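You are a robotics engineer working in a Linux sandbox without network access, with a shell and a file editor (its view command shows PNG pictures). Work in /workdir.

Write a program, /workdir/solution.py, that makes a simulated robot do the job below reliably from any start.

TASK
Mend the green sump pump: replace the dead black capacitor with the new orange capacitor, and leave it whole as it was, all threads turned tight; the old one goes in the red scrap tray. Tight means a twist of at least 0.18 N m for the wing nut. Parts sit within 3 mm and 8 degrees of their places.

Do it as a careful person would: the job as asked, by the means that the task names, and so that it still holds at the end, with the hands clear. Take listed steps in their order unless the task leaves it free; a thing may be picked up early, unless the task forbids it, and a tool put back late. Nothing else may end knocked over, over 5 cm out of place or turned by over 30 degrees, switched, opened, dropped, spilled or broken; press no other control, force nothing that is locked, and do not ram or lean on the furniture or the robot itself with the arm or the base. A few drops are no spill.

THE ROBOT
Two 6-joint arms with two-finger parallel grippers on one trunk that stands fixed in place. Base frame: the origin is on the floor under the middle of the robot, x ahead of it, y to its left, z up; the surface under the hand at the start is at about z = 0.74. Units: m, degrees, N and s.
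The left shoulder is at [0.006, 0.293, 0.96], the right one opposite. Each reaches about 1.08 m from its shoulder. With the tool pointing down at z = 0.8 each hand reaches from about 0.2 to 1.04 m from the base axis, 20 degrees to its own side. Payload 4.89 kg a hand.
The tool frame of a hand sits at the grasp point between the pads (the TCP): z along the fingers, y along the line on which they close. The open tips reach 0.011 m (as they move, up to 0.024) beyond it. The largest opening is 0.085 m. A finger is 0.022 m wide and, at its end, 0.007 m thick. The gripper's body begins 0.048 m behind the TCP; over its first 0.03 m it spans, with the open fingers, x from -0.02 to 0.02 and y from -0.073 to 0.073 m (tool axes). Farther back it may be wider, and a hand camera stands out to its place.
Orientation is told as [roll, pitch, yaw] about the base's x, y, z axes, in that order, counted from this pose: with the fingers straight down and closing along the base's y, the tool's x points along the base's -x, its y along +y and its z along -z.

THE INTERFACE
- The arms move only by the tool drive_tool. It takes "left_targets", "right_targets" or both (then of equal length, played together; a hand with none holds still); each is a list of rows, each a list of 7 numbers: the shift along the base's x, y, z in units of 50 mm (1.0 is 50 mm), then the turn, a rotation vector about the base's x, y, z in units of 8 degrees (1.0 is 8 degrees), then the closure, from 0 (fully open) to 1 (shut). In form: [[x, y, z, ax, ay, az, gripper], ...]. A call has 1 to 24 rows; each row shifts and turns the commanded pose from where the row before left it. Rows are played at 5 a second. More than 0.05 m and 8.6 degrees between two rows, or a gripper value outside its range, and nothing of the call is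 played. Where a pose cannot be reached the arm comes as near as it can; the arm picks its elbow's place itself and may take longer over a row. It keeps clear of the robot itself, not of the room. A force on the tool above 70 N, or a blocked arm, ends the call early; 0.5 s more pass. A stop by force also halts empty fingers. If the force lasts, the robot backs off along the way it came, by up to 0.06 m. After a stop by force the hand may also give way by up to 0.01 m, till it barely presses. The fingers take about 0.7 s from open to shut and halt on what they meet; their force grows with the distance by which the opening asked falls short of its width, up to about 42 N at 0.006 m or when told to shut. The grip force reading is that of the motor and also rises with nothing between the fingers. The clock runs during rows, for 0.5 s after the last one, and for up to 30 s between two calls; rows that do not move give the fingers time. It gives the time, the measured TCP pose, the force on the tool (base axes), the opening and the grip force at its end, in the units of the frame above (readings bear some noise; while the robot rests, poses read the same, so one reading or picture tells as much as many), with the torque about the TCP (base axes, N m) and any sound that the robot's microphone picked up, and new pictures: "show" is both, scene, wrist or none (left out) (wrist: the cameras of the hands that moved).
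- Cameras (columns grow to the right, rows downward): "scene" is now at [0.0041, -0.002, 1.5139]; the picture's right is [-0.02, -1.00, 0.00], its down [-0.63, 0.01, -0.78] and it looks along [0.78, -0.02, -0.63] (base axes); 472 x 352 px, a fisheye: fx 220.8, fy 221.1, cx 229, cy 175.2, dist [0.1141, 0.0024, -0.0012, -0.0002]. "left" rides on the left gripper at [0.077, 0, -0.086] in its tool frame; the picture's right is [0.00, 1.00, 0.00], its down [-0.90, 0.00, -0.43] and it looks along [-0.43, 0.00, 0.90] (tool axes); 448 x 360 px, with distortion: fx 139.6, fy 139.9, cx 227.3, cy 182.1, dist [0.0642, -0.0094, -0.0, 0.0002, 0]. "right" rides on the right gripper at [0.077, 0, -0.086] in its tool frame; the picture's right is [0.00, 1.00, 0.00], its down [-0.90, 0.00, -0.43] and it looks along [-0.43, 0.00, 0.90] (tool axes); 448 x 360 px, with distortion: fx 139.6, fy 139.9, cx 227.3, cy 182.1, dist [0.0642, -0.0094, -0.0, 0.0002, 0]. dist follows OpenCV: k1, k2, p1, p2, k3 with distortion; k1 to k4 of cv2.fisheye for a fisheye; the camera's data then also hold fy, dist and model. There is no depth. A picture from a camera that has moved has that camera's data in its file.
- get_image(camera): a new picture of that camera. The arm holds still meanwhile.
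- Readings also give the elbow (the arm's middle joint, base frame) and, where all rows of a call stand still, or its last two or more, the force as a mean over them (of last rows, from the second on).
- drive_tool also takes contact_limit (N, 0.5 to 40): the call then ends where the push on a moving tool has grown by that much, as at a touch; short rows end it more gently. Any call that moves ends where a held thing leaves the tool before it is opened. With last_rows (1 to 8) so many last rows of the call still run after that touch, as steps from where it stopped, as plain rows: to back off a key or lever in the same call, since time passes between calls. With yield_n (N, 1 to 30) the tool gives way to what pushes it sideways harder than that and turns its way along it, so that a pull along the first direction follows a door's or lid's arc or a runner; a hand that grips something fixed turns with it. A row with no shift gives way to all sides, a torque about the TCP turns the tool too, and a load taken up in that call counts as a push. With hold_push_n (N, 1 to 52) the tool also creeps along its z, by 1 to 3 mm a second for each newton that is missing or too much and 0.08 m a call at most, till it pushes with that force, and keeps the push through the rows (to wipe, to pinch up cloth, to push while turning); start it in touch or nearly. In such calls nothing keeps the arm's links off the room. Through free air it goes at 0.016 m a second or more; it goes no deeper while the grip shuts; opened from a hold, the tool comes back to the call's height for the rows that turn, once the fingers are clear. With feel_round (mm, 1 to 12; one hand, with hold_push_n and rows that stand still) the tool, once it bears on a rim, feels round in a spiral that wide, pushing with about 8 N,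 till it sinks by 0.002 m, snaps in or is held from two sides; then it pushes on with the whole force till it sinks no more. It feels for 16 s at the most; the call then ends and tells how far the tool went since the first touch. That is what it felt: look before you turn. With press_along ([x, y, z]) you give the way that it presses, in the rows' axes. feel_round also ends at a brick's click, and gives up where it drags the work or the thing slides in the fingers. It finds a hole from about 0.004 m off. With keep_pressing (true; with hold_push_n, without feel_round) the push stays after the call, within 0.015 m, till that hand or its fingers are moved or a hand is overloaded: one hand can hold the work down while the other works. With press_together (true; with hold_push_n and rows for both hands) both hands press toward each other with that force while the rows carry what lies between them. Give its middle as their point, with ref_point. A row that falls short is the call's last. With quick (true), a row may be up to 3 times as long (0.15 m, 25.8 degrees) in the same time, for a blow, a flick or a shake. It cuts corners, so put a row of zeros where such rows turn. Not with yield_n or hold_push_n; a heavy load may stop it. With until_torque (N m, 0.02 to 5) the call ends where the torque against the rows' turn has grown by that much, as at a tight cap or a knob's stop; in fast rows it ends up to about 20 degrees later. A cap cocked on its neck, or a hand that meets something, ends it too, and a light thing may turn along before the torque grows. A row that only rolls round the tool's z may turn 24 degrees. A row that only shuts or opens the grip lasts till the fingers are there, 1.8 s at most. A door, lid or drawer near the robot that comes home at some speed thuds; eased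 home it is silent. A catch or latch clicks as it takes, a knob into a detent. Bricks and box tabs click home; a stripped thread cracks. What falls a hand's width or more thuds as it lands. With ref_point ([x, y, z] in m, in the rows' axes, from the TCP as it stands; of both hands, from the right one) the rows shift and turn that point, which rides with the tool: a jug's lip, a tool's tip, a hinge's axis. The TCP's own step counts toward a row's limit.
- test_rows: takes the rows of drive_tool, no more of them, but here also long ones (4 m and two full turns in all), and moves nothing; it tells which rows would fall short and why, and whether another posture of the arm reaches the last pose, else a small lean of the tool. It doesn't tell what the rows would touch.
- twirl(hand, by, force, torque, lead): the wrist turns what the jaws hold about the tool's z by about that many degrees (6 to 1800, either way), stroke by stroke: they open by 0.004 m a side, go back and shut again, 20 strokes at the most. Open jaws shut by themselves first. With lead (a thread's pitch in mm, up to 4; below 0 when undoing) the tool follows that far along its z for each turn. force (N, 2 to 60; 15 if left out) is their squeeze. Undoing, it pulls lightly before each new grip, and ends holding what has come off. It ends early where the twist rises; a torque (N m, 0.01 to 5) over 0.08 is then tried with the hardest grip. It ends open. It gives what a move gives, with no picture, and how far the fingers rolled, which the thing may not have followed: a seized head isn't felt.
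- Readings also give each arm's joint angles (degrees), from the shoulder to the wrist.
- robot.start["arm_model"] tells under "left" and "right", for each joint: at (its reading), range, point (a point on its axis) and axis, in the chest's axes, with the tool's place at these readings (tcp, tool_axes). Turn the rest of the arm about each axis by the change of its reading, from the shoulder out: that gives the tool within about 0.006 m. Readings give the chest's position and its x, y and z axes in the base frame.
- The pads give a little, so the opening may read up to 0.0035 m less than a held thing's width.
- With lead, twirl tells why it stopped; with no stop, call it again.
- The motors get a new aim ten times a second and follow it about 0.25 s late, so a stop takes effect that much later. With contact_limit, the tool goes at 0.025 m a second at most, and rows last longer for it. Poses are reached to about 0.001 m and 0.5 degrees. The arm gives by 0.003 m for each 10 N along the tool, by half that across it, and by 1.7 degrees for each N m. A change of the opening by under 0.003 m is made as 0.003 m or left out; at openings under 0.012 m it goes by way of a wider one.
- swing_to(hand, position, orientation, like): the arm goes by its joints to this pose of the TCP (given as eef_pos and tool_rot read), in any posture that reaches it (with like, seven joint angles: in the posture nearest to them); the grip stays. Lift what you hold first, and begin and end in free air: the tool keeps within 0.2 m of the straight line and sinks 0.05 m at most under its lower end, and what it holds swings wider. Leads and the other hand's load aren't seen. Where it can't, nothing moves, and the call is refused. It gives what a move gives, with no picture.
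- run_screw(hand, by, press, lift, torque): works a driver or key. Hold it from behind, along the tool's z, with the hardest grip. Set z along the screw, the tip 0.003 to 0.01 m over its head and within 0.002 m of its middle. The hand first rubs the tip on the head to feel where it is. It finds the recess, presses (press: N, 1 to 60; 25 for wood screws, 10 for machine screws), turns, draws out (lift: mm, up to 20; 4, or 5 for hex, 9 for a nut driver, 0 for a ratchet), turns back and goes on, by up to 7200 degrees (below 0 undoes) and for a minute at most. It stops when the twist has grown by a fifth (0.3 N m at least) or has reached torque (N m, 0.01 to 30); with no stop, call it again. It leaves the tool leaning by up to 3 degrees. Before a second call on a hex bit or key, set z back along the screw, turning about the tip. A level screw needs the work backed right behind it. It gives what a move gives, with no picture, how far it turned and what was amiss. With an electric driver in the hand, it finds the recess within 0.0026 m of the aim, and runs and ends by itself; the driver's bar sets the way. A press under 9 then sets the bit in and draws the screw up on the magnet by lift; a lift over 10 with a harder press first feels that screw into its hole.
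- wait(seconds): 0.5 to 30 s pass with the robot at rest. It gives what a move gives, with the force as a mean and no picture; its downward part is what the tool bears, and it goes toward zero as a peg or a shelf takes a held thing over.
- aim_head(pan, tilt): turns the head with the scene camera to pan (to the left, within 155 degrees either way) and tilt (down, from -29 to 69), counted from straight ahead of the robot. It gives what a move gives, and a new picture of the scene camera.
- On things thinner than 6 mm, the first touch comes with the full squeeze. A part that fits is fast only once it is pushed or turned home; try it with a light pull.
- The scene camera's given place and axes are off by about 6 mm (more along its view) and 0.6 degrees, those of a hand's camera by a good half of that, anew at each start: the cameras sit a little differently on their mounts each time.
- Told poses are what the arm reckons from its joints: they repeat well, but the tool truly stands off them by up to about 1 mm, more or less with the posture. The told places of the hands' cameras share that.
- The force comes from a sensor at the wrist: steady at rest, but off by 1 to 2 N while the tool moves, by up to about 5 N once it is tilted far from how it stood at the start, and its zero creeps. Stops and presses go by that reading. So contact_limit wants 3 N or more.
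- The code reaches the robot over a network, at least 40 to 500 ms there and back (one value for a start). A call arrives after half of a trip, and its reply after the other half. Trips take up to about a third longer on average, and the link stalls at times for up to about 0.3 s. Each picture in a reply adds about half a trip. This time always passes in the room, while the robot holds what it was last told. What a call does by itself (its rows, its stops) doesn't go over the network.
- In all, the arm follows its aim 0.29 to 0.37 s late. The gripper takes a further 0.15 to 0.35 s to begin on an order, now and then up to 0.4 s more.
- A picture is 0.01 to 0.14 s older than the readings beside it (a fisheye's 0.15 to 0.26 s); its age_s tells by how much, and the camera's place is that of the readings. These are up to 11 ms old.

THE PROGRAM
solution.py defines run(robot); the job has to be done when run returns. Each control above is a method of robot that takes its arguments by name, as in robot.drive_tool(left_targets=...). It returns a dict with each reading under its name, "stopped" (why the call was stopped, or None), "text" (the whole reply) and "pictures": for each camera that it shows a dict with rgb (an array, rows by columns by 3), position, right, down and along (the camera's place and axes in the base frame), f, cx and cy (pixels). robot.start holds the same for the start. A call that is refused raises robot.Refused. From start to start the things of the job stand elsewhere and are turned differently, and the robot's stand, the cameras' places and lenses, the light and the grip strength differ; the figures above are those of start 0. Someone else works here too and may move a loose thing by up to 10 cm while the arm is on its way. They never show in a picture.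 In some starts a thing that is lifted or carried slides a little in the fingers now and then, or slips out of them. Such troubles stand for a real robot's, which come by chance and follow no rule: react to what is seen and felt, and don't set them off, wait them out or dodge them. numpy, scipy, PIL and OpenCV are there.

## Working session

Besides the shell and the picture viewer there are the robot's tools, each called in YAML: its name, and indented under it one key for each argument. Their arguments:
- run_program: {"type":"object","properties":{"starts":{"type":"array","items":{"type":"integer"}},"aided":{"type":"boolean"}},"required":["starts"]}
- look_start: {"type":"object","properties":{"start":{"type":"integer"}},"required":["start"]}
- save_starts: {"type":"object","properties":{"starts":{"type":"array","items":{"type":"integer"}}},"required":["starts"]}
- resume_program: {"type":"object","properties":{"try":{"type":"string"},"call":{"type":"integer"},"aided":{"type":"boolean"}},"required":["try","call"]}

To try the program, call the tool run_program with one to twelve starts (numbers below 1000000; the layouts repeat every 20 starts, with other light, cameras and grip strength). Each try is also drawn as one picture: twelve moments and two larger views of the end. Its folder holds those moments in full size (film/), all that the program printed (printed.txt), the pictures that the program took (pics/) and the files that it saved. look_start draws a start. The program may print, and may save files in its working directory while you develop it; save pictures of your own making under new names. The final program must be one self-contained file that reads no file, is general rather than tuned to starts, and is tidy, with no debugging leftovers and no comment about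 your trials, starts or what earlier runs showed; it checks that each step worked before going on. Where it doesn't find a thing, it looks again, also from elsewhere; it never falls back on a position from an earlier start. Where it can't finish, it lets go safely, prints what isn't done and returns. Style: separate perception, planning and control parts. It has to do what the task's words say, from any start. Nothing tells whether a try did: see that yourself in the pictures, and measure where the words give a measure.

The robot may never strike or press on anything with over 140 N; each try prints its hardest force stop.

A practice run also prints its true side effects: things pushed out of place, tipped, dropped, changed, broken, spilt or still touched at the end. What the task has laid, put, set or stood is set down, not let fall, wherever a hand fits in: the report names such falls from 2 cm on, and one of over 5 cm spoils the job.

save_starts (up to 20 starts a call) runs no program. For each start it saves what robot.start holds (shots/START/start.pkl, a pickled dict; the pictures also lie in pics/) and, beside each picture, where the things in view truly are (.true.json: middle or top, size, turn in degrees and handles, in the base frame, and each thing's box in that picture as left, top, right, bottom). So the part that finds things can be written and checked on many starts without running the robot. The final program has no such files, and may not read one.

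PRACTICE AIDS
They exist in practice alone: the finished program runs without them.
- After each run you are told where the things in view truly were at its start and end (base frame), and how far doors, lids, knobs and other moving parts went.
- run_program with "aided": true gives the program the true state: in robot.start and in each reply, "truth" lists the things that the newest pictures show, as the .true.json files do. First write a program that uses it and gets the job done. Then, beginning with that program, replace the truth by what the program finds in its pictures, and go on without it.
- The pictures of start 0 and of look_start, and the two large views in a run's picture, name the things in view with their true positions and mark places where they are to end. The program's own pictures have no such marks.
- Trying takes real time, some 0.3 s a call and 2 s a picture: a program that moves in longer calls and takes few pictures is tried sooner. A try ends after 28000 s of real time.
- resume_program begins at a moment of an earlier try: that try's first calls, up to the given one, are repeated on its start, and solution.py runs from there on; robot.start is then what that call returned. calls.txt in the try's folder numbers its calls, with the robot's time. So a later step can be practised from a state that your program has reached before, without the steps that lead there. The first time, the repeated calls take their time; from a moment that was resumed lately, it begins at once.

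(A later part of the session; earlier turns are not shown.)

```bash
cd /workdir; cat src/e_job.py | sed -n 1,340p
```

```text
# ======================================================================================
# Control: the steps of the job
# ======================================================================================

ATTEMPTS = 7              # at one step
FORK_GAP = 0.008          # jaws this far apart drive the wings and leave the nut free to climb
FORK_TIPS = 0.0135
FORK_SLACK = 12.0
FORK_OPEN = 0.040
NUDGES = [(0.0, 0.0)] + [tuple(radius * unit(angle)[:2]) for radius, angles in
                         ((0.0009, (0, 180, 90, 270)), (0.0013, (45, 225, 135, 315)), (0.0021, range(0, 360, 45)))
                         for angle in angles]


@dataclass
class Load:
    """A part in the fingers: the grasp that took it, and its foot and axes in the tool's frame."""
    part: Part
    grasp: Grasp
    snug: bool
    offset: np.ndarray
    axes: np.ndarray


class Job:
    def __init__(self, robot):
        self.robot = robot
        self.arms = {side: Arm(robot, side) for side in ARM_AXIS}
        self.bench = self.main = self.load = None
        self.arm = self.arms['left']
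        self.nuts = [Part(NUT, fitted=True) for _ in range(3)]
        self.cover, self.bar, self.cap, self.old = (Part(kind, fitted=True) for kind in (COVER, BAR, CAP, OLD))
        self.new, self.tray = Part(NEW), Part(TRAY)
        self.parts = [*self.nuts, self.cover, self.bar, self.cap, self.old, self.new]
        self.misses = []

    def steps(self):
        """The job in the order of the pump's leaflet, as (name, method, part)."""
        nuts, lids = list(enumerate(self.nuts, 1)), (self.cover, self.bar, self.cap)
        return [('find the pump, the new capacitor and the tray', self.survey, None),
                *((f'take off wing nut {number}', self.remove, nut) for number, nut in nuts),
                *((f'take off the {part.kind.name}', self.remove, part) for part in lids),
                ('put the dead capacitor in the tray', self.scrap, self.old),
                *((f'fit the {part.kind.name}', self.refit, part) for part in (self.new, *reversed(lids))),
                *((f'fit and tighten wing nut {number}', self.refit, nut) for number, nut in nuts),
                ('check that the dead capacitor is in the tray', self.check_tray, self.old)]

    # ---------------------------------------------------------------- moving about

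    def use(self, side):
        """Goes on with that arm, once the other one is out of its way."""
        if side != self.arm.side:
            self.rest()
            self.arm = self.arms[side]
        return self.arm

    def rest(self):
        self.travel(REST[self.arm.side], 0.0)

    def travel(self, tcp, yaw, lean=(0.0, 0.0), opening=None):
        """Moves to a pose by way of a height that clears everything between."""
        arm, load, side = self.arm, self.load, self.arm.side
        hang, skip = (max(0.03, np.linalg.norm(load.offset)), load.part) if load else (0.03, None)
        step, roll_step = (0.03, 14.0) if load else (0.045, 23.5)
        yaw, axes = arm.legal_yaw(yaw, tcp, lean), tool_axes(yaw, lean)
        top = self.bench.cruise_height(arm.aim, tcp, hang, skip) if self.bench else tcp[2]
        for point in column(side, arm.aim, arm.axes, top)[1:]:
            arm.to(point, step)
        descent = column(side, tcp, axes, top)[::-1]
        leans = upright(arm.lean), upright(lean)
        ends = [within_reach(side, point, tool_axes(0.0, tilt)) for point, tilt in zip((arm.aim, descent[0]), leans)]
        middles = [heading(side, end - WRIST * tool_axes(0.0, tilt)[:, 2]) for end, tilt in zip(ends, leans)]
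        if np.any(leans[0] != arm.lean):
            arm.to(ends[0], step, lean=leans[0])
        arm.roll(float(np.clip(yaw, max(middles) - ROLL_RANGE, min(middles) + ROLL_RANGE)), roll_step)
        if opening is not None:
            arm.jaws(opening)
        arm.pause().to(ends[1], step, lean=leans[1]).roll(yaw, roll_step).to(descent[0], step, lean=lean)
        options = {}
        if self.bench and self.bench.cramped(side, descent[1:], axes, max(arm.opening, arm.width), skip):
            self.expect_free(arm.pause().play())
            options = {'contact_limit': 8.0}
        for point in descent[1:]:
            arm.to(point, step)
        self.expect_free(arm.pause().play(**options))
        if np.linalg.norm(arm.pos - tcp) > 0.002:
            self.expect_free(arm.to(tcp, 0.02, yaw, lean).pause().play(contact_limit=8.0))
            if np.linalg.norm(arm.pos - tcp) > 0.004:
                raise Mishap('the arm fell short of its goal')

    def hover(self, tcp, yaw, opening=None):
        """Brings the upright hand as near to this point as the arm reaches."""
        self.travel(within_reach(self.arm.side, tcp, tool_axes(0.0)), yaw, opening=opening)

    def rise(self, height):
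        arm = self.arm
        self.expect_free(arm.to(within_reach(arm.side, arm.aim + UP * height, arm.axes), 0.012).pause().play())

    def holding(self):
        return self.load is not None and self.arm.holds(self.load.part.kind, self.load.snug)

    def expect_free(self, stop):
        if self.load and (stop == 'empty' or not self.holding()):
            raise Mishap(f'the {self.load.part.kind.name} left the fingers')
        if stop and stop != 'empty':
            raise Mishap('the hand met something on its way')

    def lower(self, tcp, limit, beyond=0.0, careful=()):
        """Goes down to tcp, and so far beyond it, slowly at the heights careful. Tells whether it touched."""
        arm = self.arm
        bottom = tcp[2] - beyond
        arm.to(at_height(tcp, arm.aim[2]))
        while arm.aim[2] > bottom + 1e-6:
            near = any(-0.004 < arm.aim[2] - tcp[2] - height < 0.008 for height in careful)
            arm.to(at_height(tcp, max(bottom, arm.aim[2] - (0.0012 if near else 0.004))))
        stop = arm.pause().play(contact_limit=limit)
        self.expect_free(None if stop == 'touch' else stop)
        return stop == 'touch'

    # ---------------------------------------------------------------- looking

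    def survey(self, _):
        """Finds the pump and measures its wing nuts, then finds the new capacitor and the tray."""
        for side in ARM_AXIS:
            self.use(side)
        self.rest()
        views = self.find_closed_pump()
        bench = self.bench
        self.main = nearest_side(*(nut.home for nut in self.nuts))
        self.use(self.main)
        for nut in self.nuts:
            looks = self.look_closely(nut, bench.pump_grasp(self.main, nut))
            self.measure(nut, looks)
            views += [view for view, _ in looks]
        studs = [nut.pos for nut in self.nuts]
        self.place_pump(*stud_circle(studs))
        for nut, stud in zip(self.nuts, studs):
            if flat_distance(nut.home, stud) > 0.004:
                raise Mishap('the pump did not stay where it was measured')
            nut.pos, nut.home = stud, at_height(stud, TABLE + NUT.seat)
        bench.views = views
        for part in (self.new, self.tray):
            _, best, _ = best_pair([seen for view in views for seen in self.spot(view, part, *bench.landings(part)[0])])
            if best:
                part.adopt(best)
            else:
                self.search(part, bench.centre)

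    def find_closed_pump(self):
        """Looks for the pump with the head, and then from above. Gives the views that were taken."""
        views = []
        for pan, tilt in ((0, 48), (30, 48), (-30, 48), (0, 30), (0, 65)):
            views.append(View(self.robot.aim_head(pan=pan, tilt=tilt)['pictures']['scene']))
            rough = find_pump(views[-1])
            if rough is None:
                continue
            self.bench = Bench(rough, self.parts, self.tray)
            arm = self.use(nearest_side(rough + (STUD_CIRCLE, 0.0, 0.0)))
            for aside, yaw in ((0.0, 0.0), (0.05, 40.0), (-0.05, -40.0)):
                self.hover(rough + (0.0, aside, 0.31), yaw, FULL_OPENING)
                views.append(arm.look())
                pose = pump_pose(views[-1], rough)
                if pose:
                    self.place_pump(*pose)
                    return views
            self.rest()
        raise Failure('the pump was not found')

    def place_pump(self, centre, yaw):
        bench = self.bench
        bench.centre, bench.yaw = centre, yaw
        for part in self.parts:
            foot = bench.stud(self.nuts.index(part), 0.0) if part.kind is NUT else centre
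            part.home = foot + UP * part.kind.seat
            if part.fitted and part.kind is NUT:
                part.pos = at_height(part.home, TABLE + NUT_TIGHT + PITCH * min(part.turns, STUD_TURNS))
            elif part.fitted:
                part.pos, part.yaw = part.home, yaw + 90

    def spot(self, view, part, near, radius):
        """Sightings of the part about near. Those count for less that are where it was sought in vain."""
        if part.kind is CAP:
            view = view.without(self.tray.corners)
        found = [seen for seen in sightings(view, part, near, radius)
                 if part.fitted or self.bench.admits(view, seen, part)]
        for seen, (missed, place) in product(found, self.misses):
            if missed is part and np.linalg.norm(seen.middle - place) < 0.025:
                seen.agreement -= 0.15
        return found

    def sight(self, part, near, radius):
        """Takes a picture, and the part's pose from it. Tells whether it shows the part about near."""
        seen = first(self.spot(self.arm.look(), part, near, radius))
        if seen:
            part.adopt(seen)
        return seen is not None

    def look_closely(self, part, grasp):
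        """Views of a part from just above it, with the tool's axes: from two sides where there is room."""
        arm = self.arm
        stance = grasp if upright(grasp.lean).any() else Grasp(grasp.side, grasp.yaw)
        end = arm.legal_yaw(stance.yaw, stance.over(part), stance.lean)
        start = arm.legal_yaw(end + 180, stance.over(part), stance.lean)
        if not self.bench.room_to_roll(part, stance, start, end):
            self.travel(grasp.over(part), grasp.yaw, grasp.lean, grasp.opening(part))
            return [(arm.look(), arm.axes)]
        self.travel(stance.over(part), start, stance.lean, part.kind.opening)
        one = (arm.look(), arm.axes)
        self.expect_free(arm.roll(end).pause(2).play())
        return [one, (arm.look(), arm.axes)]

    def measure(self, part, looks):
        """Takes a part's pose from close views; with two, the camera's offset cancels.

        Tells whether the part lies about as it was thought to.
        """
        arm, before = self.arm, replace(part)
        near, radius = (part.base, 0.02) if part.aloft else (self.bench.floor(part.middle), 0.15)
        as_lying = part.kind is OLD and not part.aloft
        found = [[seen for seen in self.spot(view, part, near, radius) if seen.tilt or not as_lying]
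                 for view, _ in looks]
        if not any(found):
            raise Mishap(f'the {part.kind.name} is not where it was')
        best = max((seen[0] for seen in found if seen), key=lambda seen: seen.agreement)
        _, *pair = best_pair([seen for seen in chain(*found) if flat_distance(seen.middle, best.middle) < 0.025])
        if pair[0]:
            axes = [looks[seen in found[1]][1] for seen in pair]
            best, offset = merged(pair[0], axes[0], pair[1], axes[1])
            height_known = part.fitted or not (part.aloft or best.tilt)
            if height_known and np.linalg.norm(arm.camera_shift - offset) < 0.009:
                arm.camera_shifts.append(arm.camera_shift - offset)
        part.adopt(best)
        turned = abs(wrap(part.yaw - before.yaw, 180)) if part.period else 0.0
        return flat_distance(part.middle, before.middle) < 0.015 and part.tilt == before.tilt and turned < 25

    def search(self, part, near):
        """Looks the bench over from above, beginning at near, till two pictures agree on the part."""
        seen = []
        for number, (tcp, yaw) in enumerate(self.bench.lookouts(self.arm.side, near)):
            self.travel(tcp, yaw, opening=None if self.load else FULL_OPENING)
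            view = self.arm.look()
            for landing in self.bench.landings(part):
                seen += self.spot(view, part, *landing)
            merit, best, other = best_pair(seen)
            if merit > max(0.95 - 0.045 * number, 0.6):
                found = triangulated(best, other) if best.aloft else best
                if not found.aloft or self.bench.admits(view, found, part):
                    return part.adopt(found)
                seen.remove(best)
        raise Failure(f'the {part.kind.name} was not found')

    def load_sag(self):
        arm, load = self.arm, self.load
        return sag(arm.look(), load.part.kind, arm.pos + arm.axes @ load.offset, arm.axes @ load.axes, -UP)

    # ---------------------------------------------------------------- handling parts

    def grip(self, part, grasp):
        """Lowers the open jaws around a part and shuts them on it. On the pump, they feel for what it lies on."""
        arm, kind, tcp, opening = self.arm, part.kind, grasp.on(part), grasp.opening(part)
        yaw = arm.legal_yaw(grasp.yaw, tcp, grasp.lean)
        if abs(yaw - arm.yaw) > 20 or np.linalg.norm(grasp.lean - arm.lean) > 10 or flat_distance(tcp, arm.pos) > 0.03:
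            self.travel(grasp.over(part), yaw, grasp.lean, opening)
        self.expect_free(arm.jaws(opening).to(at_height(tcp, arm.aim[2]), yaw=yaw, lean=grasp.lean).play())
        unsure = 0.008 if part.aloft and not part.fitted else 0.0
        if self.lower(tcp, 5.0, beyond=unsure):
            if arm.pos[2] > tcp[2] + unsure - 0.001:
                raise Mishap(f'the fingers met something above the {kind.name}')
            arm.to(arm.aim + UP * (fingertip_reach(kind.width) - fingertip_reach(opening) + 0.002))
        snug = grasp.snug(part) and not unsure
        arm.jaws(kind.squeeze).pause(2).play(loaded=True)
        if kind is BAR and snug and abs(arm.width - BAR.height) < 0.002:
            arm.jaws(0.02).to(arm.aim + UP * 0.009).to(arm.aim + arm.axes[:, 1] * 0.016, 0.004).play(contact_limit=8.0)
            raise Mishap('the clamp bar stood on its edge, and was tipped over')
        if not arm.holds(kind, snug):
            raise Mishap(f'the fingers did not close on the {kind.name}')
        held = replace(part, yaw=grasp.yaw + 180 * round(wrap(part.yaw - grasp.yaw) / 180) if snug else part.yaw)
        offset = arm.axes.T @ (held.middle - arm.pos) * (1, 0, 1) - grasp.axes.T @ (held.middle - held.pos)
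        self.load = Load(part, grasp, snug, offset, grasp.axes.T @ held.axes)

    def lift(self):
        """Draws the held part straight up, clear of where it sat."""
        arm, part = self.arm, self.load.part
        start = arm.aim
        arm.to(start + UP * min(0.012, part.kind.entry + 0.006), 0.003)
        arm.to(start + UP * (part.kind.draw if part.aloft else 0.03), 0.012)
        stop = arm.play() if self.load.snug else arm.play(contact_limit=12.0)
        part.fitted = False
        if stop == 'touch':
            self.load = None
            raise Mishap(f'the {part.kind.name} is caught on something')
        self.expect_free(stop)

    def take(self, part, plan):
        """Measures a part and grips it, on the route that plan() gives. Gives that route, or None."""
        route = plan()
        for _ in range(3):
            if route is None or part.fitted:
                break
            self.use(route.take.side)
            settled = self.measure(part, self.look_closely(part, route.take))
            route = plan()
            if settled and route and route.take.side == self.arm.side:
                break
        if route:
            self.use(route.take.side)
            self.grip(part, route.take)
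        return route

    def carry(self, route, height):
        """Brings the held part that high over its goal. Gives the TCP at which it would rest there."""
        load, grasp = self.load, route.put
        kind, axes = load.part.kind, grasp.axes @ load.axes
        foot = route.goal + UP * foot_height(kind, axes) - at_height(axes[:, 2], 0.0) * kind.height / 2
        tcp = foot - grasp.axes @ load.offset
        self.travel(tcp + UP * height, grasp.yaw, grasp.lean)
        return tcp

    def release(self):
        """Opens the jaws and draws them up off the part."""
        arm, load, self.load = self.arm, self.load, None
        kind = load.part.kind
        arm.jaws(max(kind.opening, arm.width + 0.015)).pause().play()
        self.rise(kind.height - kind.tips + 0.02)

    def set_down(self, route):
        """Sets the held part down at the route's goal, and looks how it has come to rest."""
        part = self.load.part
        if route is None:
            raise Failure(f'no place was found for the {part.kind.name}')
        tcp = self.carry(route, 0.03)
        if not self.lower(tcp, 6.0 if part.kind is COVER else 3.5, beyond=0.02, careful=[0.0]):
            raise Mishap(f'the {part.kind.name} found nothing to stand on')
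        part.adopt(Pose(part.kind, route.goal, bearing(self.arm.axes @ self.load.axes[:, 1]) - 90))
        self.release()
        if abs(route.put.pitch) > STEEP:
            self.hover(route.goal + UP * 0.11, route.put.yaw)
        if not self.sight(part, route.goal, 0.06):
            raise Mishap(f'the {part.kind.name} is not where it was set down')
```

```bash
cd /workdir; cat src/e_job.py | sed -n 340,680p
```

```text
    def put_aside(self):
        """Sets the held part down on a free spot."""
        part, grasp = self.load.part, self.load.grasp
        self.set_down(self.bench.plan_set_down(part, grasp, self.bench.parking_places(part, {grasp.side, self.main})))

    def park(self, part, next_side):
        """Brings a part to a free spot at which that arm can take it up."""
        sides = [self.main] if part.fitted else sorted(ARM_AXIS, key=lambda side: side != nearest_side(part.pos))
        route = self.take(part, lambda: self.bench.plan_parking(part, sides, next_side))
        if route:
            self.lift()
            self.set_down(route)
        else:
            self.drag(part, sides)

    def drag(self, part, sides):
        """Draws a part that the jaws can't get round out of its corner, with the shut fingers pressed on it."""
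        plan = None if part.aloft or part.kind is COVER else self.bench.plan_dragging(part, sides)
        if plan is None:
            raise Mishap(f'no way was found to move the {part.kind.name}')
        grasp, shift = plan
        arm = self.use(grasp.side)
        self.travel(grasp.atop(part) + UP * 0.02, grasp.yaw, grasp.lean, 0.0)
        self.lower(grasp.atop(part), 3.0, beyond=part.top - part.base[2])
        start = arm.pos
        arm.to(start - UP * 0.0015).play(loaded=True)
        arm.to(arm.aim + shift, 0.005).play(contact_limit=15.0)
        part.pos = part.pos + at_height(arm.pos - start, 0.0)
        self.rise(0.04)

    def fetch(self, part, plan, side):
        """Grips a part on the route that plan() gives. Where there is none, it first parks the part for that arm."""
        for _ in range(9):
            route = self.take(part, plan)
            if route:
                return route
            self.park(part, side)
        raise Failure(f'no way was found to bring the {part.kind.name} to its place')

    def feel_in(self, tcp):
        """Lowers the held part into its seat, and feels around for the way in if it bears on a rim."""
        arm, kind = self.arm, self.load.part.kind
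        free_force = arm.force
        for nudge in NUDGES:
            goal = tcp + (*nudge, 0.0)
            for _ in range(4):
                touched = self.lower(goal, 6.0 if kind is COVER else 4.0, beyond=0.007, careful=[kind.entry, 0.0])
                if not touched and not kind.squeeze:
                    raise Mishap(f'the {kind.name} found no seat')
                if arm.pos[2] - tcp[2] < kind.play:
                    return
                push = (arm.force - free_force)[:2]
                if np.linalg.norm(push) < 1.0:
                    break
                goal = at_height(arm.pos[:2] + push / np.linalg.norm(push) * 0.0007, tcp[2])
            self.expect_free(arm.to(at_height(arm.aim, tcp[2] + kind.entry + 0.003), 0.004).play())
        raise Mishap(f'the {kind.name} did not go in')

    def touch_top(self, part, grasp):
        """Lowers the shut fingers on a part in the pump, and notes its height. Tells whether it is there."""
        top = grasp.tcp(0.0, part.home, part.kind.height + grasp.corner)
        self.arm.jaws(0.0).play()
        touched = self.lower(top, 4.0, beyond=0.005, careful=[0.002])
        height = self.arm.pos[2] - top[2]
        there = touched and -0.0025 < height < part.kind.entry + 0.006
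        if there:
            part.pos = part.home + UP * height
        return there

    def press_home(self, part, grasp):
        """Pushes a part into its seat, and checks that it is there; the clamp bar has to snap."""
        arm, kind = self.arm, part.kind
        free_force = arm.force[2]
        if not self.touch_top(part, grasp):
            raise Mishap(f'the {kind.name} is not in the pump')
        start, snapped = arm.pos[2], False
        for _ in range(16 if part.pos[2] - part.home[2] < kind.entry - 0.001 else 0):
            arm.to(arm.aim - UP * 0.002, 0.001).pause().play(loaded=True)
            snapped = arm.heard('snap')
            if snapped or arm.force[2] - free_force > kind.press:
                break
        sunk = start - arm.pos[2]
        part.pos = part.pos - UP * sunk
        self.rise(arm.pos[2] - arm.aim[2] + 0.02)
        if part.pos[2] - part.home[2] > 0.002 or (kind is BAR and not snapped and sunk < 0.0009):
            raise Mishap(f'the {kind.name} did not go home')
        part.pos = part.home

    # ---------------------------------------------------------------- wing nuts

    @staticmethod
    def fork(nut, grasp, turns_out):
        """TCP that brings the jaws to the height of the wings of a nut that is so many turns out."""
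        foot = at_height(nut.home, TABLE + NUT_TIGHT + PITCH * np.clip(turns_out, 0.0, STUD_TURNS - 1))
        return grasp.tcp(NUT.width, foot, FORK_TIPS)

    def stroke(self, yaw, step=23.5, torque=None):
        """Rolls to this yaw with the wings between the jaws. Tells whether a rising twist ended it."""
        options = {'until_torque': torque} if torque else {}
        for _ in range(4):
            stop = self.arm.jaws(FORK_GAP).roll(yaw, step).pause().play(loaded=True, contact_limit=12.0, **options)
            if stop in ('twist', None):
                return stop == 'twist'
            if stop != 'empty':
                raise Mishap('the hand met something at a wing nut')
        return False

    def wind_back(self, tcp, yaw, lean, opening=FORK_OPEN):
        """Opens the jaws and rolls them round the standing nut."""
        self.expect_free(self.arm.jaws(opening).roll(yaw).to(tcp, lean=lean).play())

    def unscrew(self, nut):
        """Turns a wing nut off its thread, and lifts it off the stud."""
        arm, grasp = self.use(self.main), self.bench.pump_grasp(self.main, nut)
        low, high = heading(arm.side, nut.home) + np.array([-ROLL_RANGE, ROLL_RANGE])
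        inward = 60.0 if nut.turns > STUD_TURNS - 1 else 0.0      # frees a nut that is caught on the thread's end
        lowest = low + inward + FORK_SLACK * bool(inward)
        self.travel(grasp.over(nut), lowest + (nut.yaw + 90 - lowest) % 180, grasp.lean, FORK_OPEN)
        if not self.spot(arm.look(), nut, nut.pos, 0.006):
            raise Mishap('a wing nut is not where it was')
        if self.lower(self.fork(nut, grasp, nut.turns), 5.0):
            raise Mishap('the fingers met something above a wing nut')
        wings = arm.yaw - inward
        if inward:
            self.stroke(wings - FORK_SLACK, 14.0, 0.25)
            nut.turns = STUD_TURNS - inward / 360
        elif nut.turns == 0:
            self.stroke(wings + 35, 7.0)
        for extra in range(8):
            to_go = max(1.5 * inward, (STUD_TURNS - 0.3 + extra / 2 - nut.turns) * 360)
            to_go += (grasp.yaw + 90 - wings - to_go + 1) % 180 - 1
            while to_go > 1:
                if wings > high - FORK_SLACK - 1:
                    wings -= 360
                    self.wind_back(self.fork(nut, grasp, nut.turns + 0.5), low, grasp.lean)
                end = max(low, min(high, wings + to_go + FORK_SLACK))
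                if self.stroke(end, torque=0.25):
                    raise Mishap('a wing nut jams')
                turned, wings = end - FORK_SLACK - wings, end - FORK_SLACK
                to_go -= turned
                nut.turns += turned / 360
            self.wind_back(arm.aim, arm.legal_yaw(grasp.yaw, nut.home), grasp.lean, NUT.opening)
            nut.pos, nut.yaw = nut.home, grasp.yaw
            self.grip(nut, grasp)
            stop = arm.to(arm.aim + UP * 0.009, 0.002).play(contact_limit=7.0)
            if stop != 'touch':
                self.expect_free(stop)
                self.lift()
                return
            self.load = None
            wings = low + (wings - low) % 180
            arm.jaws(NUT.opening).to(self.fork(nut, grasp, nut.turns), 0.01).roll(wings).play()
        raise Failure('a wing nut does not come off')

    def tighten(self, nut, grasp):
        """Runs a nut that sits on its stud down the thread, and turns it till the twist is high enough."""
        arm = self.arm
        low, high = heading(arm.side, nut.home) + np.array([-ROLL_RANGE, ROLL_RANGE])
        self.load, nut.turns = None, STUD_TURNS
        arm.jaws(NUT.opening).pause().play()
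        arm.to(self.fork(nut, grasp, STUD_TURNS), 0.01).roll(high - (high - arm.yaw - 90) % 180).pause().play()
        zero, creep = arm.twist, 0.0
        while arm.twist - zero < TIGHT_TORQUE:
            if nut.turns < -4:
                nut.turns = STUD_TURNS
                raise Mishap('a wing nut turns without drawing tight')
            if arm.yaw < low + 1:
                back = 180.0 if creep > 0 else 2 * ROLL_RANGE
                self.wind_back(self.fork(nut, grasp, nut.turns - 0.5), arm.yaw + back, grasp.lean)
                nut.turns -= (-back % 180) / 360
            before = arm.yaw
            if arm.twist - zero > 0.1:
                self.stroke(max(low, before - 3), 1.5)
            elif creep > 0:
                self.stroke(max(low, before - 5), 2.5)
                creep -= 5
            elif self.stroke(low, 23.5 if nut.turns > 2 else 14.0, 0.12):
                creep = 60.0
            nut.turns -= (before - arm.yaw) / 360
        if nut.turns > 1.5:
            raise Mishap('a wing nut drew tight too soon')
        nut.pos, nut.turns = at_height(nut.home, TABLE + NUT_TIGHT), 0.0
        arm.jaws(FORK_OPEN).pause().play()
        self.expect_free(arm.to(grasp.over(nut), 0.012).pause().play())

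    # ---------------------------------------------------------------- the steps

    def remove(self, part):
        if part.fitted and part.kind is NUT:
            self.unscrew(part)
            self.put_aside()
        elif part.aloft:
            self.park(part, self.main)

    def refit(self, part):
        """Puts a part into the pump and makes it fast. One that went in badly is taken out first."""
        self.remove(part)
        bench, kind = self.bench, part.kind

        def plan():
            pitches = up_to(18 if kind is NUT else 6)
            return None if part.tilt else bench.plan_transfer(self.main, part, part.home, pitches)

        route = self.fetch(part, plan, self.main)
        before = self.load_sag()
        self.lift()
        tcp = self.carry(route, kind.entry + 0.016)
        slide = self.load_sag() - before
        self.feel_in(tcp + UP * slide if slide > 0.003 and kind is not BAR else tcp)
        part.fitted, part.pos = True, part.home
        if kind is NUT:
            self.tighten(part, route.put)
        else:
            part.yaw = bench.yaw + 90
            self.release()
            self.press_home(part, route.put)

    def find_tray(self):
        if not self.sight(self.tray, self.tray.pos, 0.15):
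            self.search(self.tray, self.tray.pos)

    def scrap(self, old):
        """Sets the dead capacitor down in the middle of the tray."""
        bench = self.bench
        if bench.in_tray(old.middle):
            return

        def plan():
            sides = [self.main] if old.fitted else sorted(ARM_AXIS, key=lambda side: side != self.arm.side)
            goal = bench.floor(self.tray.pos)
            return first(bench.plan_transfer(side, old, goal, up_to(6 if old.fitted else 24)) for side in sides)

        route = self.fetch(old, plan, nearest_side(self.tray.pos))
        self.lift()
        self.carry(route, 0.09)
        self.find_tray()
        route = bench.plan_set_down(old, route.put, [bench.floor(self.tray.pos)])
        if route is None:
            raise Mishap('the tray is out of reach')
        self.set_down(route)
        if not bench.in_tray(old.middle):
            raise Mishap('the dead capacitor is not in the tray')

    def check_tray(self, old):
        self.scrap(old)
        self.use(nearest_side(self.tray.pos))
        self.hover(self.tray.pos + UP * 0.13, 0.0, FULL_OPENING)
        self.find_tray()
        if not self.sight(old, self.bench.floor(self.tray.pos), 0.07) or not self.bench.in_tray(old.middle):
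            raise Mishap('the dead capacitor is not seen in the tray')

    # ---------------------------------------------------------------- when something goes wrong

    def persist(self, step, part):
        for attempt in range(ATTEMPTS):
            try:
                if attempt:
                    self.recover(part)
                return step(part)
            except Mishap as mishap:
                print(f'Trouble: {mishap}.')
        raise Failure('the trouble keeps coming back')

    def free_hand(self):
        """Sets down what the hand still holds, or draws the open jaws away. Tells whether it held something."""
        arm = self.arm
        if self.holding():
            self.lift()
            self.put_aside()
            return True
        self.load = None
        arm.jaws(max(arm.width + 0.008, FORK_OPEN)).pause().play()
        self.rise(0.04)
        return False

    def recover(self, part):
        """Frees the hand, and finds out where the part now is."""
        slipped = self.load is not None
        if self.free_hand() or part is None:
            return
        if self.old.fitted and all(nut.fitted and nut.turns == 0 for nut in self.nuts):
            self.survey(None)
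            return
        near = self.arm.pos if slipped else part.middle
        if not slipped and not part.fitted:
            self.misses.append((part, part.middle))
        if not ((slipped or part.fitted) and self.sits_in_pump(part)):
            part.fitted = False
            self.use(nearest_side(near))
            self.search(part, near)

    def sits_in_pump(self, part):
        """Tells whether a part is in its seat or at the mouth of it. Small ones are looked for, the others felt for."""
        arm, kind = self.use(self.main), part.kind
        grasp = self.bench.pump_grasp(self.main, part)
        part.adopt(Pose(kind, part.home + UP * kind.entry, self.bench.yaw + 90))
        part.fitted = True
        self.travel(grasp.over(part), grasp.yaw, grasp.lean, kind.opening)
        if kind not in (NUT, BAR):
            there = self.touch_top(part, grasp)
            self.rise(0.02)
            return there
        part.pos = part.home - UP * PITCH * (STUD_TURNS - np.clip(part.turns, 0, STUD_TURNS) if kind is NUT else 0.0)
        seen = first(self.spot(arm.look(), part, part.pos, 0.008))
        if seen and kind is NUT:
            part.yaw = seen.yaw
        return seen is not None and abs(wrap(seen.yaw - part.yaw, 180)) < 8

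    def withdraw(self):
        """Leaves the hand empty and out of the way, as far as that can be done."""
        for action in [self.free_hand] * 2 * bool(self.load) + [self.free_hand, self.rest]:
            try:
                action()
            except (Mishap, Failure, self.robot.Refused) as trouble:
                print(f'Trouble: {trouble}.')


def run(robot):
    job = Job(robot)
    steps = job.steps()
    try:
        while steps:
            _, step, part = steps[0]
            job.persist(step, part)
            steps.pop(0)
    except (Failure, robot.Refused) as trouble:
        print(f'Stopped: {trouble}.')
    finally:
        job.withdraw()
        print('Not done: ' + '; '.join(name for name, _, _ in steps) + '.' if steps else 'The pump is mended.')
```

```bash
cd /workdir; cat src/b_perception.py
```

```text
# ======================================================================================
# Perception
# ======================================================================================

def ramp(value, low, high):
    return np.clip((value - low) / (high - low), 0.0, 1.0)


def local_median(values, low, high, window):
    return low + (high - low) / 255 * cv2.medianBlur(np.uint8(ramp(values, low, high) * 255), int(window) | 1)


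@dataclass
class Tones:
    """How much redder, yellower and lighter than the wood each pixel is, and the wood around it."""
    red: np.ndarray
    yellow: np.ndarray
    light: np.ndarray
    glare: np.ndarray       # lightness of the surroundings
    cast: np.ndarray        # red and yellow of the surroundings


def faded(t):
    """How much a pixel lacks the warm colour of the surface around it, be that the wood or the red tray."""
    likeness = ramp(t.red + t.yellow - t.cast, -0.02, -0.13) * ramp(t.red - t.yellow, -0.12, -0.04)
    for outline in cv2.findContours(np.uint8(t.red > 0.25), cv2.RETR_EXTERNAL, cv2.CHAIN_APPROX_SIMPLE)[0]:
        if cv2.contourArea(outline) > 500:
            inside = cv2.fillConvexPoly(np.zeros(t.red.shape, np.uint8), cv2.convexHull(outline), 1) > 0
            likeness[inside] = ramp(t.red[inside] / np.percentile(t.red[inside], 60), 0.8, 0.45)
    return likeness


# How much a pixel looks like each colour, from 0 to 1.
COLOURS = {
    'brass': lambda t: ramp(t.yellow - t.red + 0.2 * np.maximum(t.light, 0), 0.05, 0.30)
    * ramp(t.red + 0.22 * t.light, 0.24, 0.14) * ramp(t.red, -0.30, -0.18),
    'bore': lambda t: 1 - COLOURS['brass'](t),
    'orange': lambda t: ramp(t.red + 0.22 * t.light + 0.1 * t.yellow, 0.10, 0.34) * ramp(t.yellow, 0.0, 0.10),
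    'red': lambda t: ramp(t.red, 0.12, 0.48) * ramp(t.yellow, 0.25, 0.12),
    'green': lambda t: ramp(t.red - t.yellow, -0.12, -0.36) * ramp(t.red, -0.15, -0.28),
    'white': lambda t: ramp(t.light - t.glare, -0.05, 0.55) * ramp(np.abs(t.red - t.yellow), 0.30, 0.15),
    'steel': lambda t: ramp(t.red + t.yellow, -0.02, -0.26) * ramp(t.light, -1.0, -0.7),
    'rust': lambda t: 1 - COLOURS['steel'](t),
    'black': faded,
    'any': lambda t: np.full(t.red.shape, 0.5),
    'hole': lambda t: ramp(t.light, -0.1, -1.1),
    'wood': lambda t: ramp(np.abs(t.red - t.yellow), 0.10, 0.06) * ramp(np.abs(t.red + t.yellow + 0.05), 0.28, 0.22)
    * ramp(np.abs(t.light - t.glare + 0.1), 0.55, 0.45),
}
LEAST_QUALITY = {NUT: 0.30, COVER: 0.28, BAR: 0.40, CAP: 0.50, OLD: 0.42, NEW: 0.40, TRAY: 0.50}


class View:
    """One picture: its camera, and its colours relative to the wood of the table."""

    def __init__(self, picture, shift=0.0):
        self.origin = np.asarray(picture['position'], float) + shift
        self.axes = np.array([picture['right'], picture['down'], picture['along']], float).T
        self.focal = np.array([picture['f'], picture.get('fy', picture['f'])], float)
        self.middle = np.array([picture['cx'], picture['cy']], float)
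        terms = np.append(picture.get('dist', []), np.zeros(5))
        if picture.get('model') == 'fisheye':
            self.angles = np.linspace(0.0, 1.5, 400)
            slope, terms = self.angles, terms[:4]
        else:
            self.angles = np.linspace(0.0, 1.15, 400)
            slope, terms = np.tan(self.angles), terms[[0, 1, 4]]
        self.radii = np.maximum.accumulate(slope * np.polyval([*terms[::-1], 1.0], slope ** 2))
        logs = np.log(cv2.GaussianBlur(np.asarray(picture['rgb'], np.float32), (0, 0), 0.6) + 8)
        self.size = np.array(logs.shape[1::-1])
        tones = np.dstack([logs[..., 0] - logs[..., 1], logs[..., 1] - logs[..., 2], logs.mean(axis=2)])
        red, yellow, light = np.moveaxis(tones - self._wood(tones), 2, 0)
        hand_width = 0.11 * self.focal[0] / max(self.origin[2] - TABLE, 0.1)
        self.tones = Tones(red, yellow, light, local_median(light, -0.1, 0.9, 71),
                           local_median(red + yellow, -0.3, 0.1, hand_width))
        self._maps, self._kept = {}, np.ones(red.shape)

    def _wood(self, tones):
        pixels = np.mgrid[4:self.size[0]:8, 4:self.size[1]:8].reshape(2, -1).T
        x, y, _ = self.on_plane(pixels, TABLE).T
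        samples = tones[pixels[:, 1], pixels[:, 0]]
        lit = samples[:, 2] > np.percentile(samples[:, 2], 75) - 0.8
        on_table = lit & (np.abs(x - 0.68) < 0.33) & (np.abs(y) < 0.45)
        return np.median(samples[on_table if on_table.sum() > 40 else lit], axis=0)

    def project(self, points):
        local = (points - self.origin) @ self.axes
        aside = np.maximum(np.hypot(local[..., 0], local[..., 1]), 1e-9)
        radius = np.interp(np.arctan2(aside, local[..., 2]), self.angles, self.radii)
        return self.middle + self.focal * local[..., :2] * (radius / aside)[..., None]

    def rays(self, pixels):
        offset = (pixels - self.middle) / self.focal
        radius = np.maximum(np.linalg.norm(offset, axis=-1, keepdims=True), 1e-9)
        angle = np.interp(radius, self.radii, self.angles)
        return np.concatenate([offset / radius * np.sin(angle), np.cos(angle)], axis=-1) @ self.axes.T

    def on_plane(self, pixels, z):
        rays = self.rays(pixels)
        return self.origin + rays * (z - self.origin[2]) / np.minimum(rays[..., 2:], -1e-3)

    def outline(self, points):
        return cv2.convexHull(self.project(points).astype(np.float32))

    def area(self, points):
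        return cv2.contourArea(self.outline(points))

    def hides(self, points, point):
        """Tells whether a thing with these corners covers that point in the picture."""
        return cv2.pointPolygonTest(self.outline(points), self.project(point).tolist(), False) > 0

    def without(self, points):
        """This view, with no colour where a thing with these corners is."""
        view = copy(self)
        view._maps = {}
        view._kept = cv2.fillConvexPoly(self._kept.copy(), np.int32(np.rint(self.outline(points))), 0.0)
        return view

    def colour(self, name):
        if name not in self._maps:
            likeness = np.float32(COLOURS[name](self.tones) * self._kept)
            self._maps[name] = cv2.GaussianBlur(likeness, (0, 0), 0.7)
        return self._maps[name]

    def sample(self, values, points):
        """Values of a map at a grid of points."""
        return cv2.remap(np.float32(values), np.float32(self.project(points)), None, cv2.INTER_LINEAR)

    def shows(self, name, points):
        """Tells for each point whether the picture has that colour where the point would be."""
        pixels = np.rint(self.project(points)).astype(int)
        inside = np.all((pixels >= 0) & (pixels < self.size), axis=-1)
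        column, row = np.moveaxis(np.clip(pixels, 0, self.size - 1), -1, 0)
        return inside & (self.colour(name)[row, column] > 0.5)

    def blobs(self, name):
        """Middles and areas of the patches that have that colour."""
        mask = cv2.morphologyEx((self.colour(name) > 0.45).astype(np.uint8), cv2.MORPH_CLOSE, np.ones((3, 3)))
        _, _, stats, middles = cv2.connectedComponentsWithStats(mask)
        return zip(middles[1:], stats[1:, cv2.CC_STAT_AREA])


@dataclass(eq=False)
class Sighting(Pose):
    """A part as a picture shows it."""
    quality: float = 0.0        # how well it stands out
    agreement: float = 0.0      # how well its outline fits
    eye: np.ndarray = None      # where the camera was

    @property
    def foot_shows(self):
        return bool((self.eye - self.middle) @ self.axes[:, 2] < 0)


class Match:
    """Draws a shape into a patch of a picture, and rates how well the colours agree."""

    def __init__(self, view, kind, tilt, points):
        shape = SHAPES[kind][::-1] if tilt > 135 else SHAPES[kind]
        shape = [piece for piece in shape if piece[0] != 'bore' or not 45 < tilt < 135]
        self.view, self.shape = view, shape
        self.names = list(dict.fromkeys(name for name, _ in SHAPES[kind][::-1]))
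        self.vertices = np.vstack([vertices for _, vertices in shape])
        self.breaks = np.cumsum([len(vertices) for _, vertices in shape])[:-1]
        pixels = view.project(points)
        self.corner = pixels.min(axis=0) - 5
        extent = pixels.max(axis=0) + 5 - self.corner
        self.zoom = min(4.0, 260 / extent.max())
        warp = np.hstack([np.eye(2), -self.corner[:, None]]) * self.zoom
        self.canvas = tuple(int(length) for length in extent * self.zoom)
        self.maps = [cv2.warpAffine(view.colour(name), warp, self.canvas, borderValue=0.4) for name in self.names]
        self.gains = [likeness - cv2.GaussianBlur(likeness, (0, 0), 3 * self.zoom) + 0.15 * (likeness - 0.5)
                      for likeness in self.maps]

    def draw(self, pos, axes):
        pixels = (self.view.project(pos + self.vertices @ axes.T) - self.corner) * self.zoom
        labels = np.full(self.canvas[::-1], 255, np.uint8)
        for (name, _), piece in zip(self.shape, np.split(np.rint(pixels * 16).astype(np.int32), self.breaks)):
            cv2.fillConvexPoly(labels, cv2.convexHull(piece), self.names.index(name), shift=4)
        return labels

    def score(self, pos, axes):
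        labels = self.draw(pos, axes)
        return sum(float(gain[labels == k].sum()) for k, gain in enumerate(self.gains))

    def agreement(self, pos, axes):
        """Correlation between the picture and the shape, blurred as the camera would."""
        drawn = cv2.GaussianBlur((self.draw(pos, axes) == 0).astype(np.float32), (0, 0), 1.2 * self.zoom)
        return float(cv2.matchTemplate(self.maps[0], drawn, cv2.TM_CCOEFF_NORMED)[0, 0])

    def quality(self, pos, axes):
        """How much more of the shape's own colour there is within its outline than just around it."""
        inside = self.draw(pos, axes) == 0
        gap = cv2.distanceTransform((~inside).astype(np.uint8), cv2.DIST_L2, 3) / self.zoom
        around = (gap > 1.0) & (gap < 4.5)
        if not inside.any() or not around.any():
            return 0.0
        return float(self.maps[0][inside].mean() - self.maps[0][around].mean())


def climb(score, start, steps, halvings):
    """Pattern search for the highest score."""
    best, top = np.array(start, float), score(np.array(start, float))
    moves = [sign * move for move in np.diag(steps) if move.any() for sign in (1, -1)]
    for scale in 0.5 ** np.arange(halvings):
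        for _ in range(6):
            before = top
            for move in moves:
                value = score(best + move * scale)
                if value > top:
                    best, top = best + move * scale, value
            if top == before:
                break
    return top, best


def fit_part(view, kind, middle, floor, tilt):
    """Best pose, at this tilt and on a floor of this height, of a part whose own colour is seen about middle."""
    vertices, own = (corners(kind, own) @ attitude(0.0, tilt).T for own in (False, True))
    pivot = (own.min(axis=0) + own.max(axis=0)) / 2
    z = floor + foot_height(kind, attitude(0.0, tilt))
    x, y, _ = view.on_plane(middle, z + pivot[2])
    span = np.linalg.norm((vertices - pivot)[:, :2], axis=1).max()
    match = Match(view, kind, tilt, ring(1.1 * span + 0.010, floor, z + vertices[:, 2].max(), x=x, y=y))

    def pose(state):
        x, y, yaw, scale = state
        return np.array([x, y, z + pivot[2]]) - scale * about_z(yaw) @ pivot, scale * attitude(yaw, tilt)

    def score(state):
        return match.score(*pose(state)) if abs(state[3] - 1) < 0.1 else -np.inf

    period = Pose(kind, tilt=tilt).period
    turn = 8.0 if period else 0.0
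    tries = [climb(score, (x, y, yaw, 1.0), (0.003, 0.003, turn, 0.0), 1) for yaw in range(0, max(period, 1), 30)]
    tries = [climb(score, state, (0.0015, 0.0015, turn / 2, 0.04), 5)
             for _, state in sorted(tries, key=lambda found: -found[0])[:2]]
    _, state = max(tries, key=lambda found: found[0])
    pos, axes = pose(state)
    seen = Sighting(kind, at_height(pos, z), wrap(state[2]), tilt,
                    match.quality(pos, axes), match.agreement(pos, axes), view.origin)
    flipped = replace(seen, pos=seen.point(kind.height), yaw=wrap(seen.yaw + 180), tilt=180 - tilt)
    if kind is CAP:
        return seen if hollow_shows(view, seen) == seen.foot_shows else flipped
    return max(seen, flipped, key=lambda way: foot_marks(view, way)) if kind is NEW else seen


def hollow_shows(view, cap):
    """Tells whether the end of the cap that faces the camera is its hollow foot; its top is evenly lit."""
    rings = [ring(radius, 0.0 if cap.foot_shows else CAP.height) for radius in np.linspace(0.002, 0.0135, 5)]
    light = view.sample(view.tones.light, cap.pos + np.array(rings) @ cap.axes.T)
    return (light + np.roll(light, light.shape[1] // 2, axis=1)).std() > 0.06


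def foot_marks(view, capacitor):
    """How plainly the picture shows the new capacitor's foot: its dark contacts if it stands, else its silver band."""
    tones = view.tones
    if capacitor.tilt % 180:
        toward = bearing((capacitor.eye - capacitor.pos) @ capacitor.axes)
        arc = NEW.radius * np.array([unit(toward + angle) for angle in range(-40, 41, 10)])
        band = np.array([arc + UP * height for height in np.arange(0.001, 0.0101, 0.001)]) @ capacitor.axes.T
        return view.sample(tones.light / 2 - tones.red - tones.yellow, capacitor.pos + band).mean(axis=1).max()
    face = capacitor.pos + ring(0.006, 0.0)[None]
    return -view.sample(tones.light + tones.red, face).mean() if capacitor.foot_shows else 0.15


def looks_dark(view, seen):
    """Tells whether some of a capacitor is darker than the wood, as grey paper is not."""
    points = np.array([seen.pos + ring(0.012, height) @ seen.axes.T for height in np.linspace(0.008, 0.047, 6)])
    return np.percentile(view.sample(view.tones.light, points), 15) < -0.12


def sightings(view, part, near, radius):
    """Each way to see the part within radius of near, on a floor of that height. The likeliest is first."""
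    kind = part.kind
    own = corners(kind, own=True)
    centre = (own.min(axis=0) + own.max(axis=0)) / 2
    middles = [view.project(near + about_z(part.yaw) @ centre)]
    for middle, area in view.blobs(SHAPES[kind][-1][0]):
        spot = view.on_plane(middle, near[2] + centre[2])
        if flat_distance(spot, near) < radius + kind.radius and 0.2 < area / view.area(spot + own - centre) < 3.0:
            middles.append(middle)
    tilts = [0] if part.fitted else [0, *LYING.get(kind, ())]
    fits = [fit_part(view, kind, middle, near[2], tilt)
            for middle in middles if np.all((middle >= 0) & (middle < view.size)) for tilt in tilts]
    fits = [replace(seen, agreement=seen.agreement - 0.03 * (seen.tilt != part.tilt)) for seen in fits
            if seen.quality > LEAST_QUALITY[kind] and flat_distance(seen.middle, near) < radius
            and (kind is not OLD or looks_dark(view, seen))]
    return sorted(fits, key=lambda seen: flat_distance(seen.middle, near) - 0.05 * seen.quality - seen.agreement)


def best_pair(seen):
    """The two sightings from different places that bear each other out best, as (merit, better, other)."""
    def worth(sighting):
        return sighting.agreement + (sighting.quality - np.linalg.norm(sighting.pos - sighting.eye)) / 4

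    pairs = [(0.6 * worth(a) + 0.4 * worth(b) - 5 * flat_distance(a.middle, b.middle), a, b)
             for a, b in permutations(seen, 2)
             if np.linalg.norm(a.eye - b.eye) > 0.08 and a.tilt == b.tilt and np.linalg.norm(a.base - b.base) < 0.025]
    return max(pairs, key=lambda pair: pair[0], default=(0.0, None, None))


def triangulated(one, other):
    """The first sighting, moved along its line of sight to where that comes nearest to the other's."""
    rays = np.array([one.middle - one.eye, other.eye - other.middle]).T
    share = np.linalg.lstsq(rays, other.eye - one.eye, rcond=None)[0][0]
    return replace(one, pos=one.pos + (share - 1) * rays[:, 0])


def merged(best, best_axes, other, other_axes):
    """One sighting from two between which the hand has rolled, and the camera's offset in the tool's frame."""
    offset = np.append(np.linalg.solve((other_axes - best_axes)[:2, :2], (other.middle - best.middle)[:2]), 0.0)
    pos = at_height(best.pos - best_axes @ offset, best.pos[2])
    return replace(best, pos=pos, yaw=best.yaw + wrap(other.yaw - best.yaw, 180) / 2), offset


def find_pump(view):
    """Foot of the pump, roughly, from its green body; None if the picture doesn't show it."""
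    fits = []
    for middle, area in view.blobs('green'):
        x, y, _ = view.on_plane(middle, TABLE + 0.04)
        if 0.3 < x < 1.1 and abs(y) < 0.7:
            fits.append((abs(np.log(area / view.area(ring(0.045, TABLE, TABLE + 0.10, x=x, y=y)))), x, y))
    return np.array([*min(fits)[1:], TABLE]) if fits and min(fits)[0] < 0.9 else None


def stud_circle(studs):
    """Foot and yaw of the pump from the places of its three studs."""
    centre = at_height(np.mean(studs, axis=0), TABLE)
    return centre, bearing(sum(about_z(-120 * k) @ (stud - centre) for k, stud in enumerate(studs)))


def pump_pose(view, rough):
    """Foot and yaw of the closed pump, from its cover and wing nuts; None if the picture doesn't show them."""
    for cover in sightings(view, Part(COVER, fitted=True), rough + UP * COVER.seat, 0.10):
        studs = [cover.pos + STUD_CIRCLE * unit(cover.yaw - 90 + 120 * k) for k in range(3)]
        nuts = [sightings(view, Part(NUT, fitted=True), at_height(stud, TABLE + NUT_TIGHT), 0.015) for stud in studs]
        if all(nuts):
            return stud_circle([seen[0].pos for seen in nuts])
    return None


def sag(view, kind, pos, axes, down):
    """How far along down a held part is seen to be from the pose that it should have."""
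    vertices = pos + corners(kind) @ axes.T
    match = Match(view, kind, 0, np.vstack([vertices - 0.005 * down, vertices + 0.02 * down]))

    def score(state):
        return match.score(pos + state[0] * down + state[1] * axes[:, 1], axes)

    tries = [climb(score, (depth, 0.0), (0.002, 0.001), 4) for depth in (0.0, 0.006, 0.012)]
    return float(max(tries, key=lambda found: found[0])[1][0])
```

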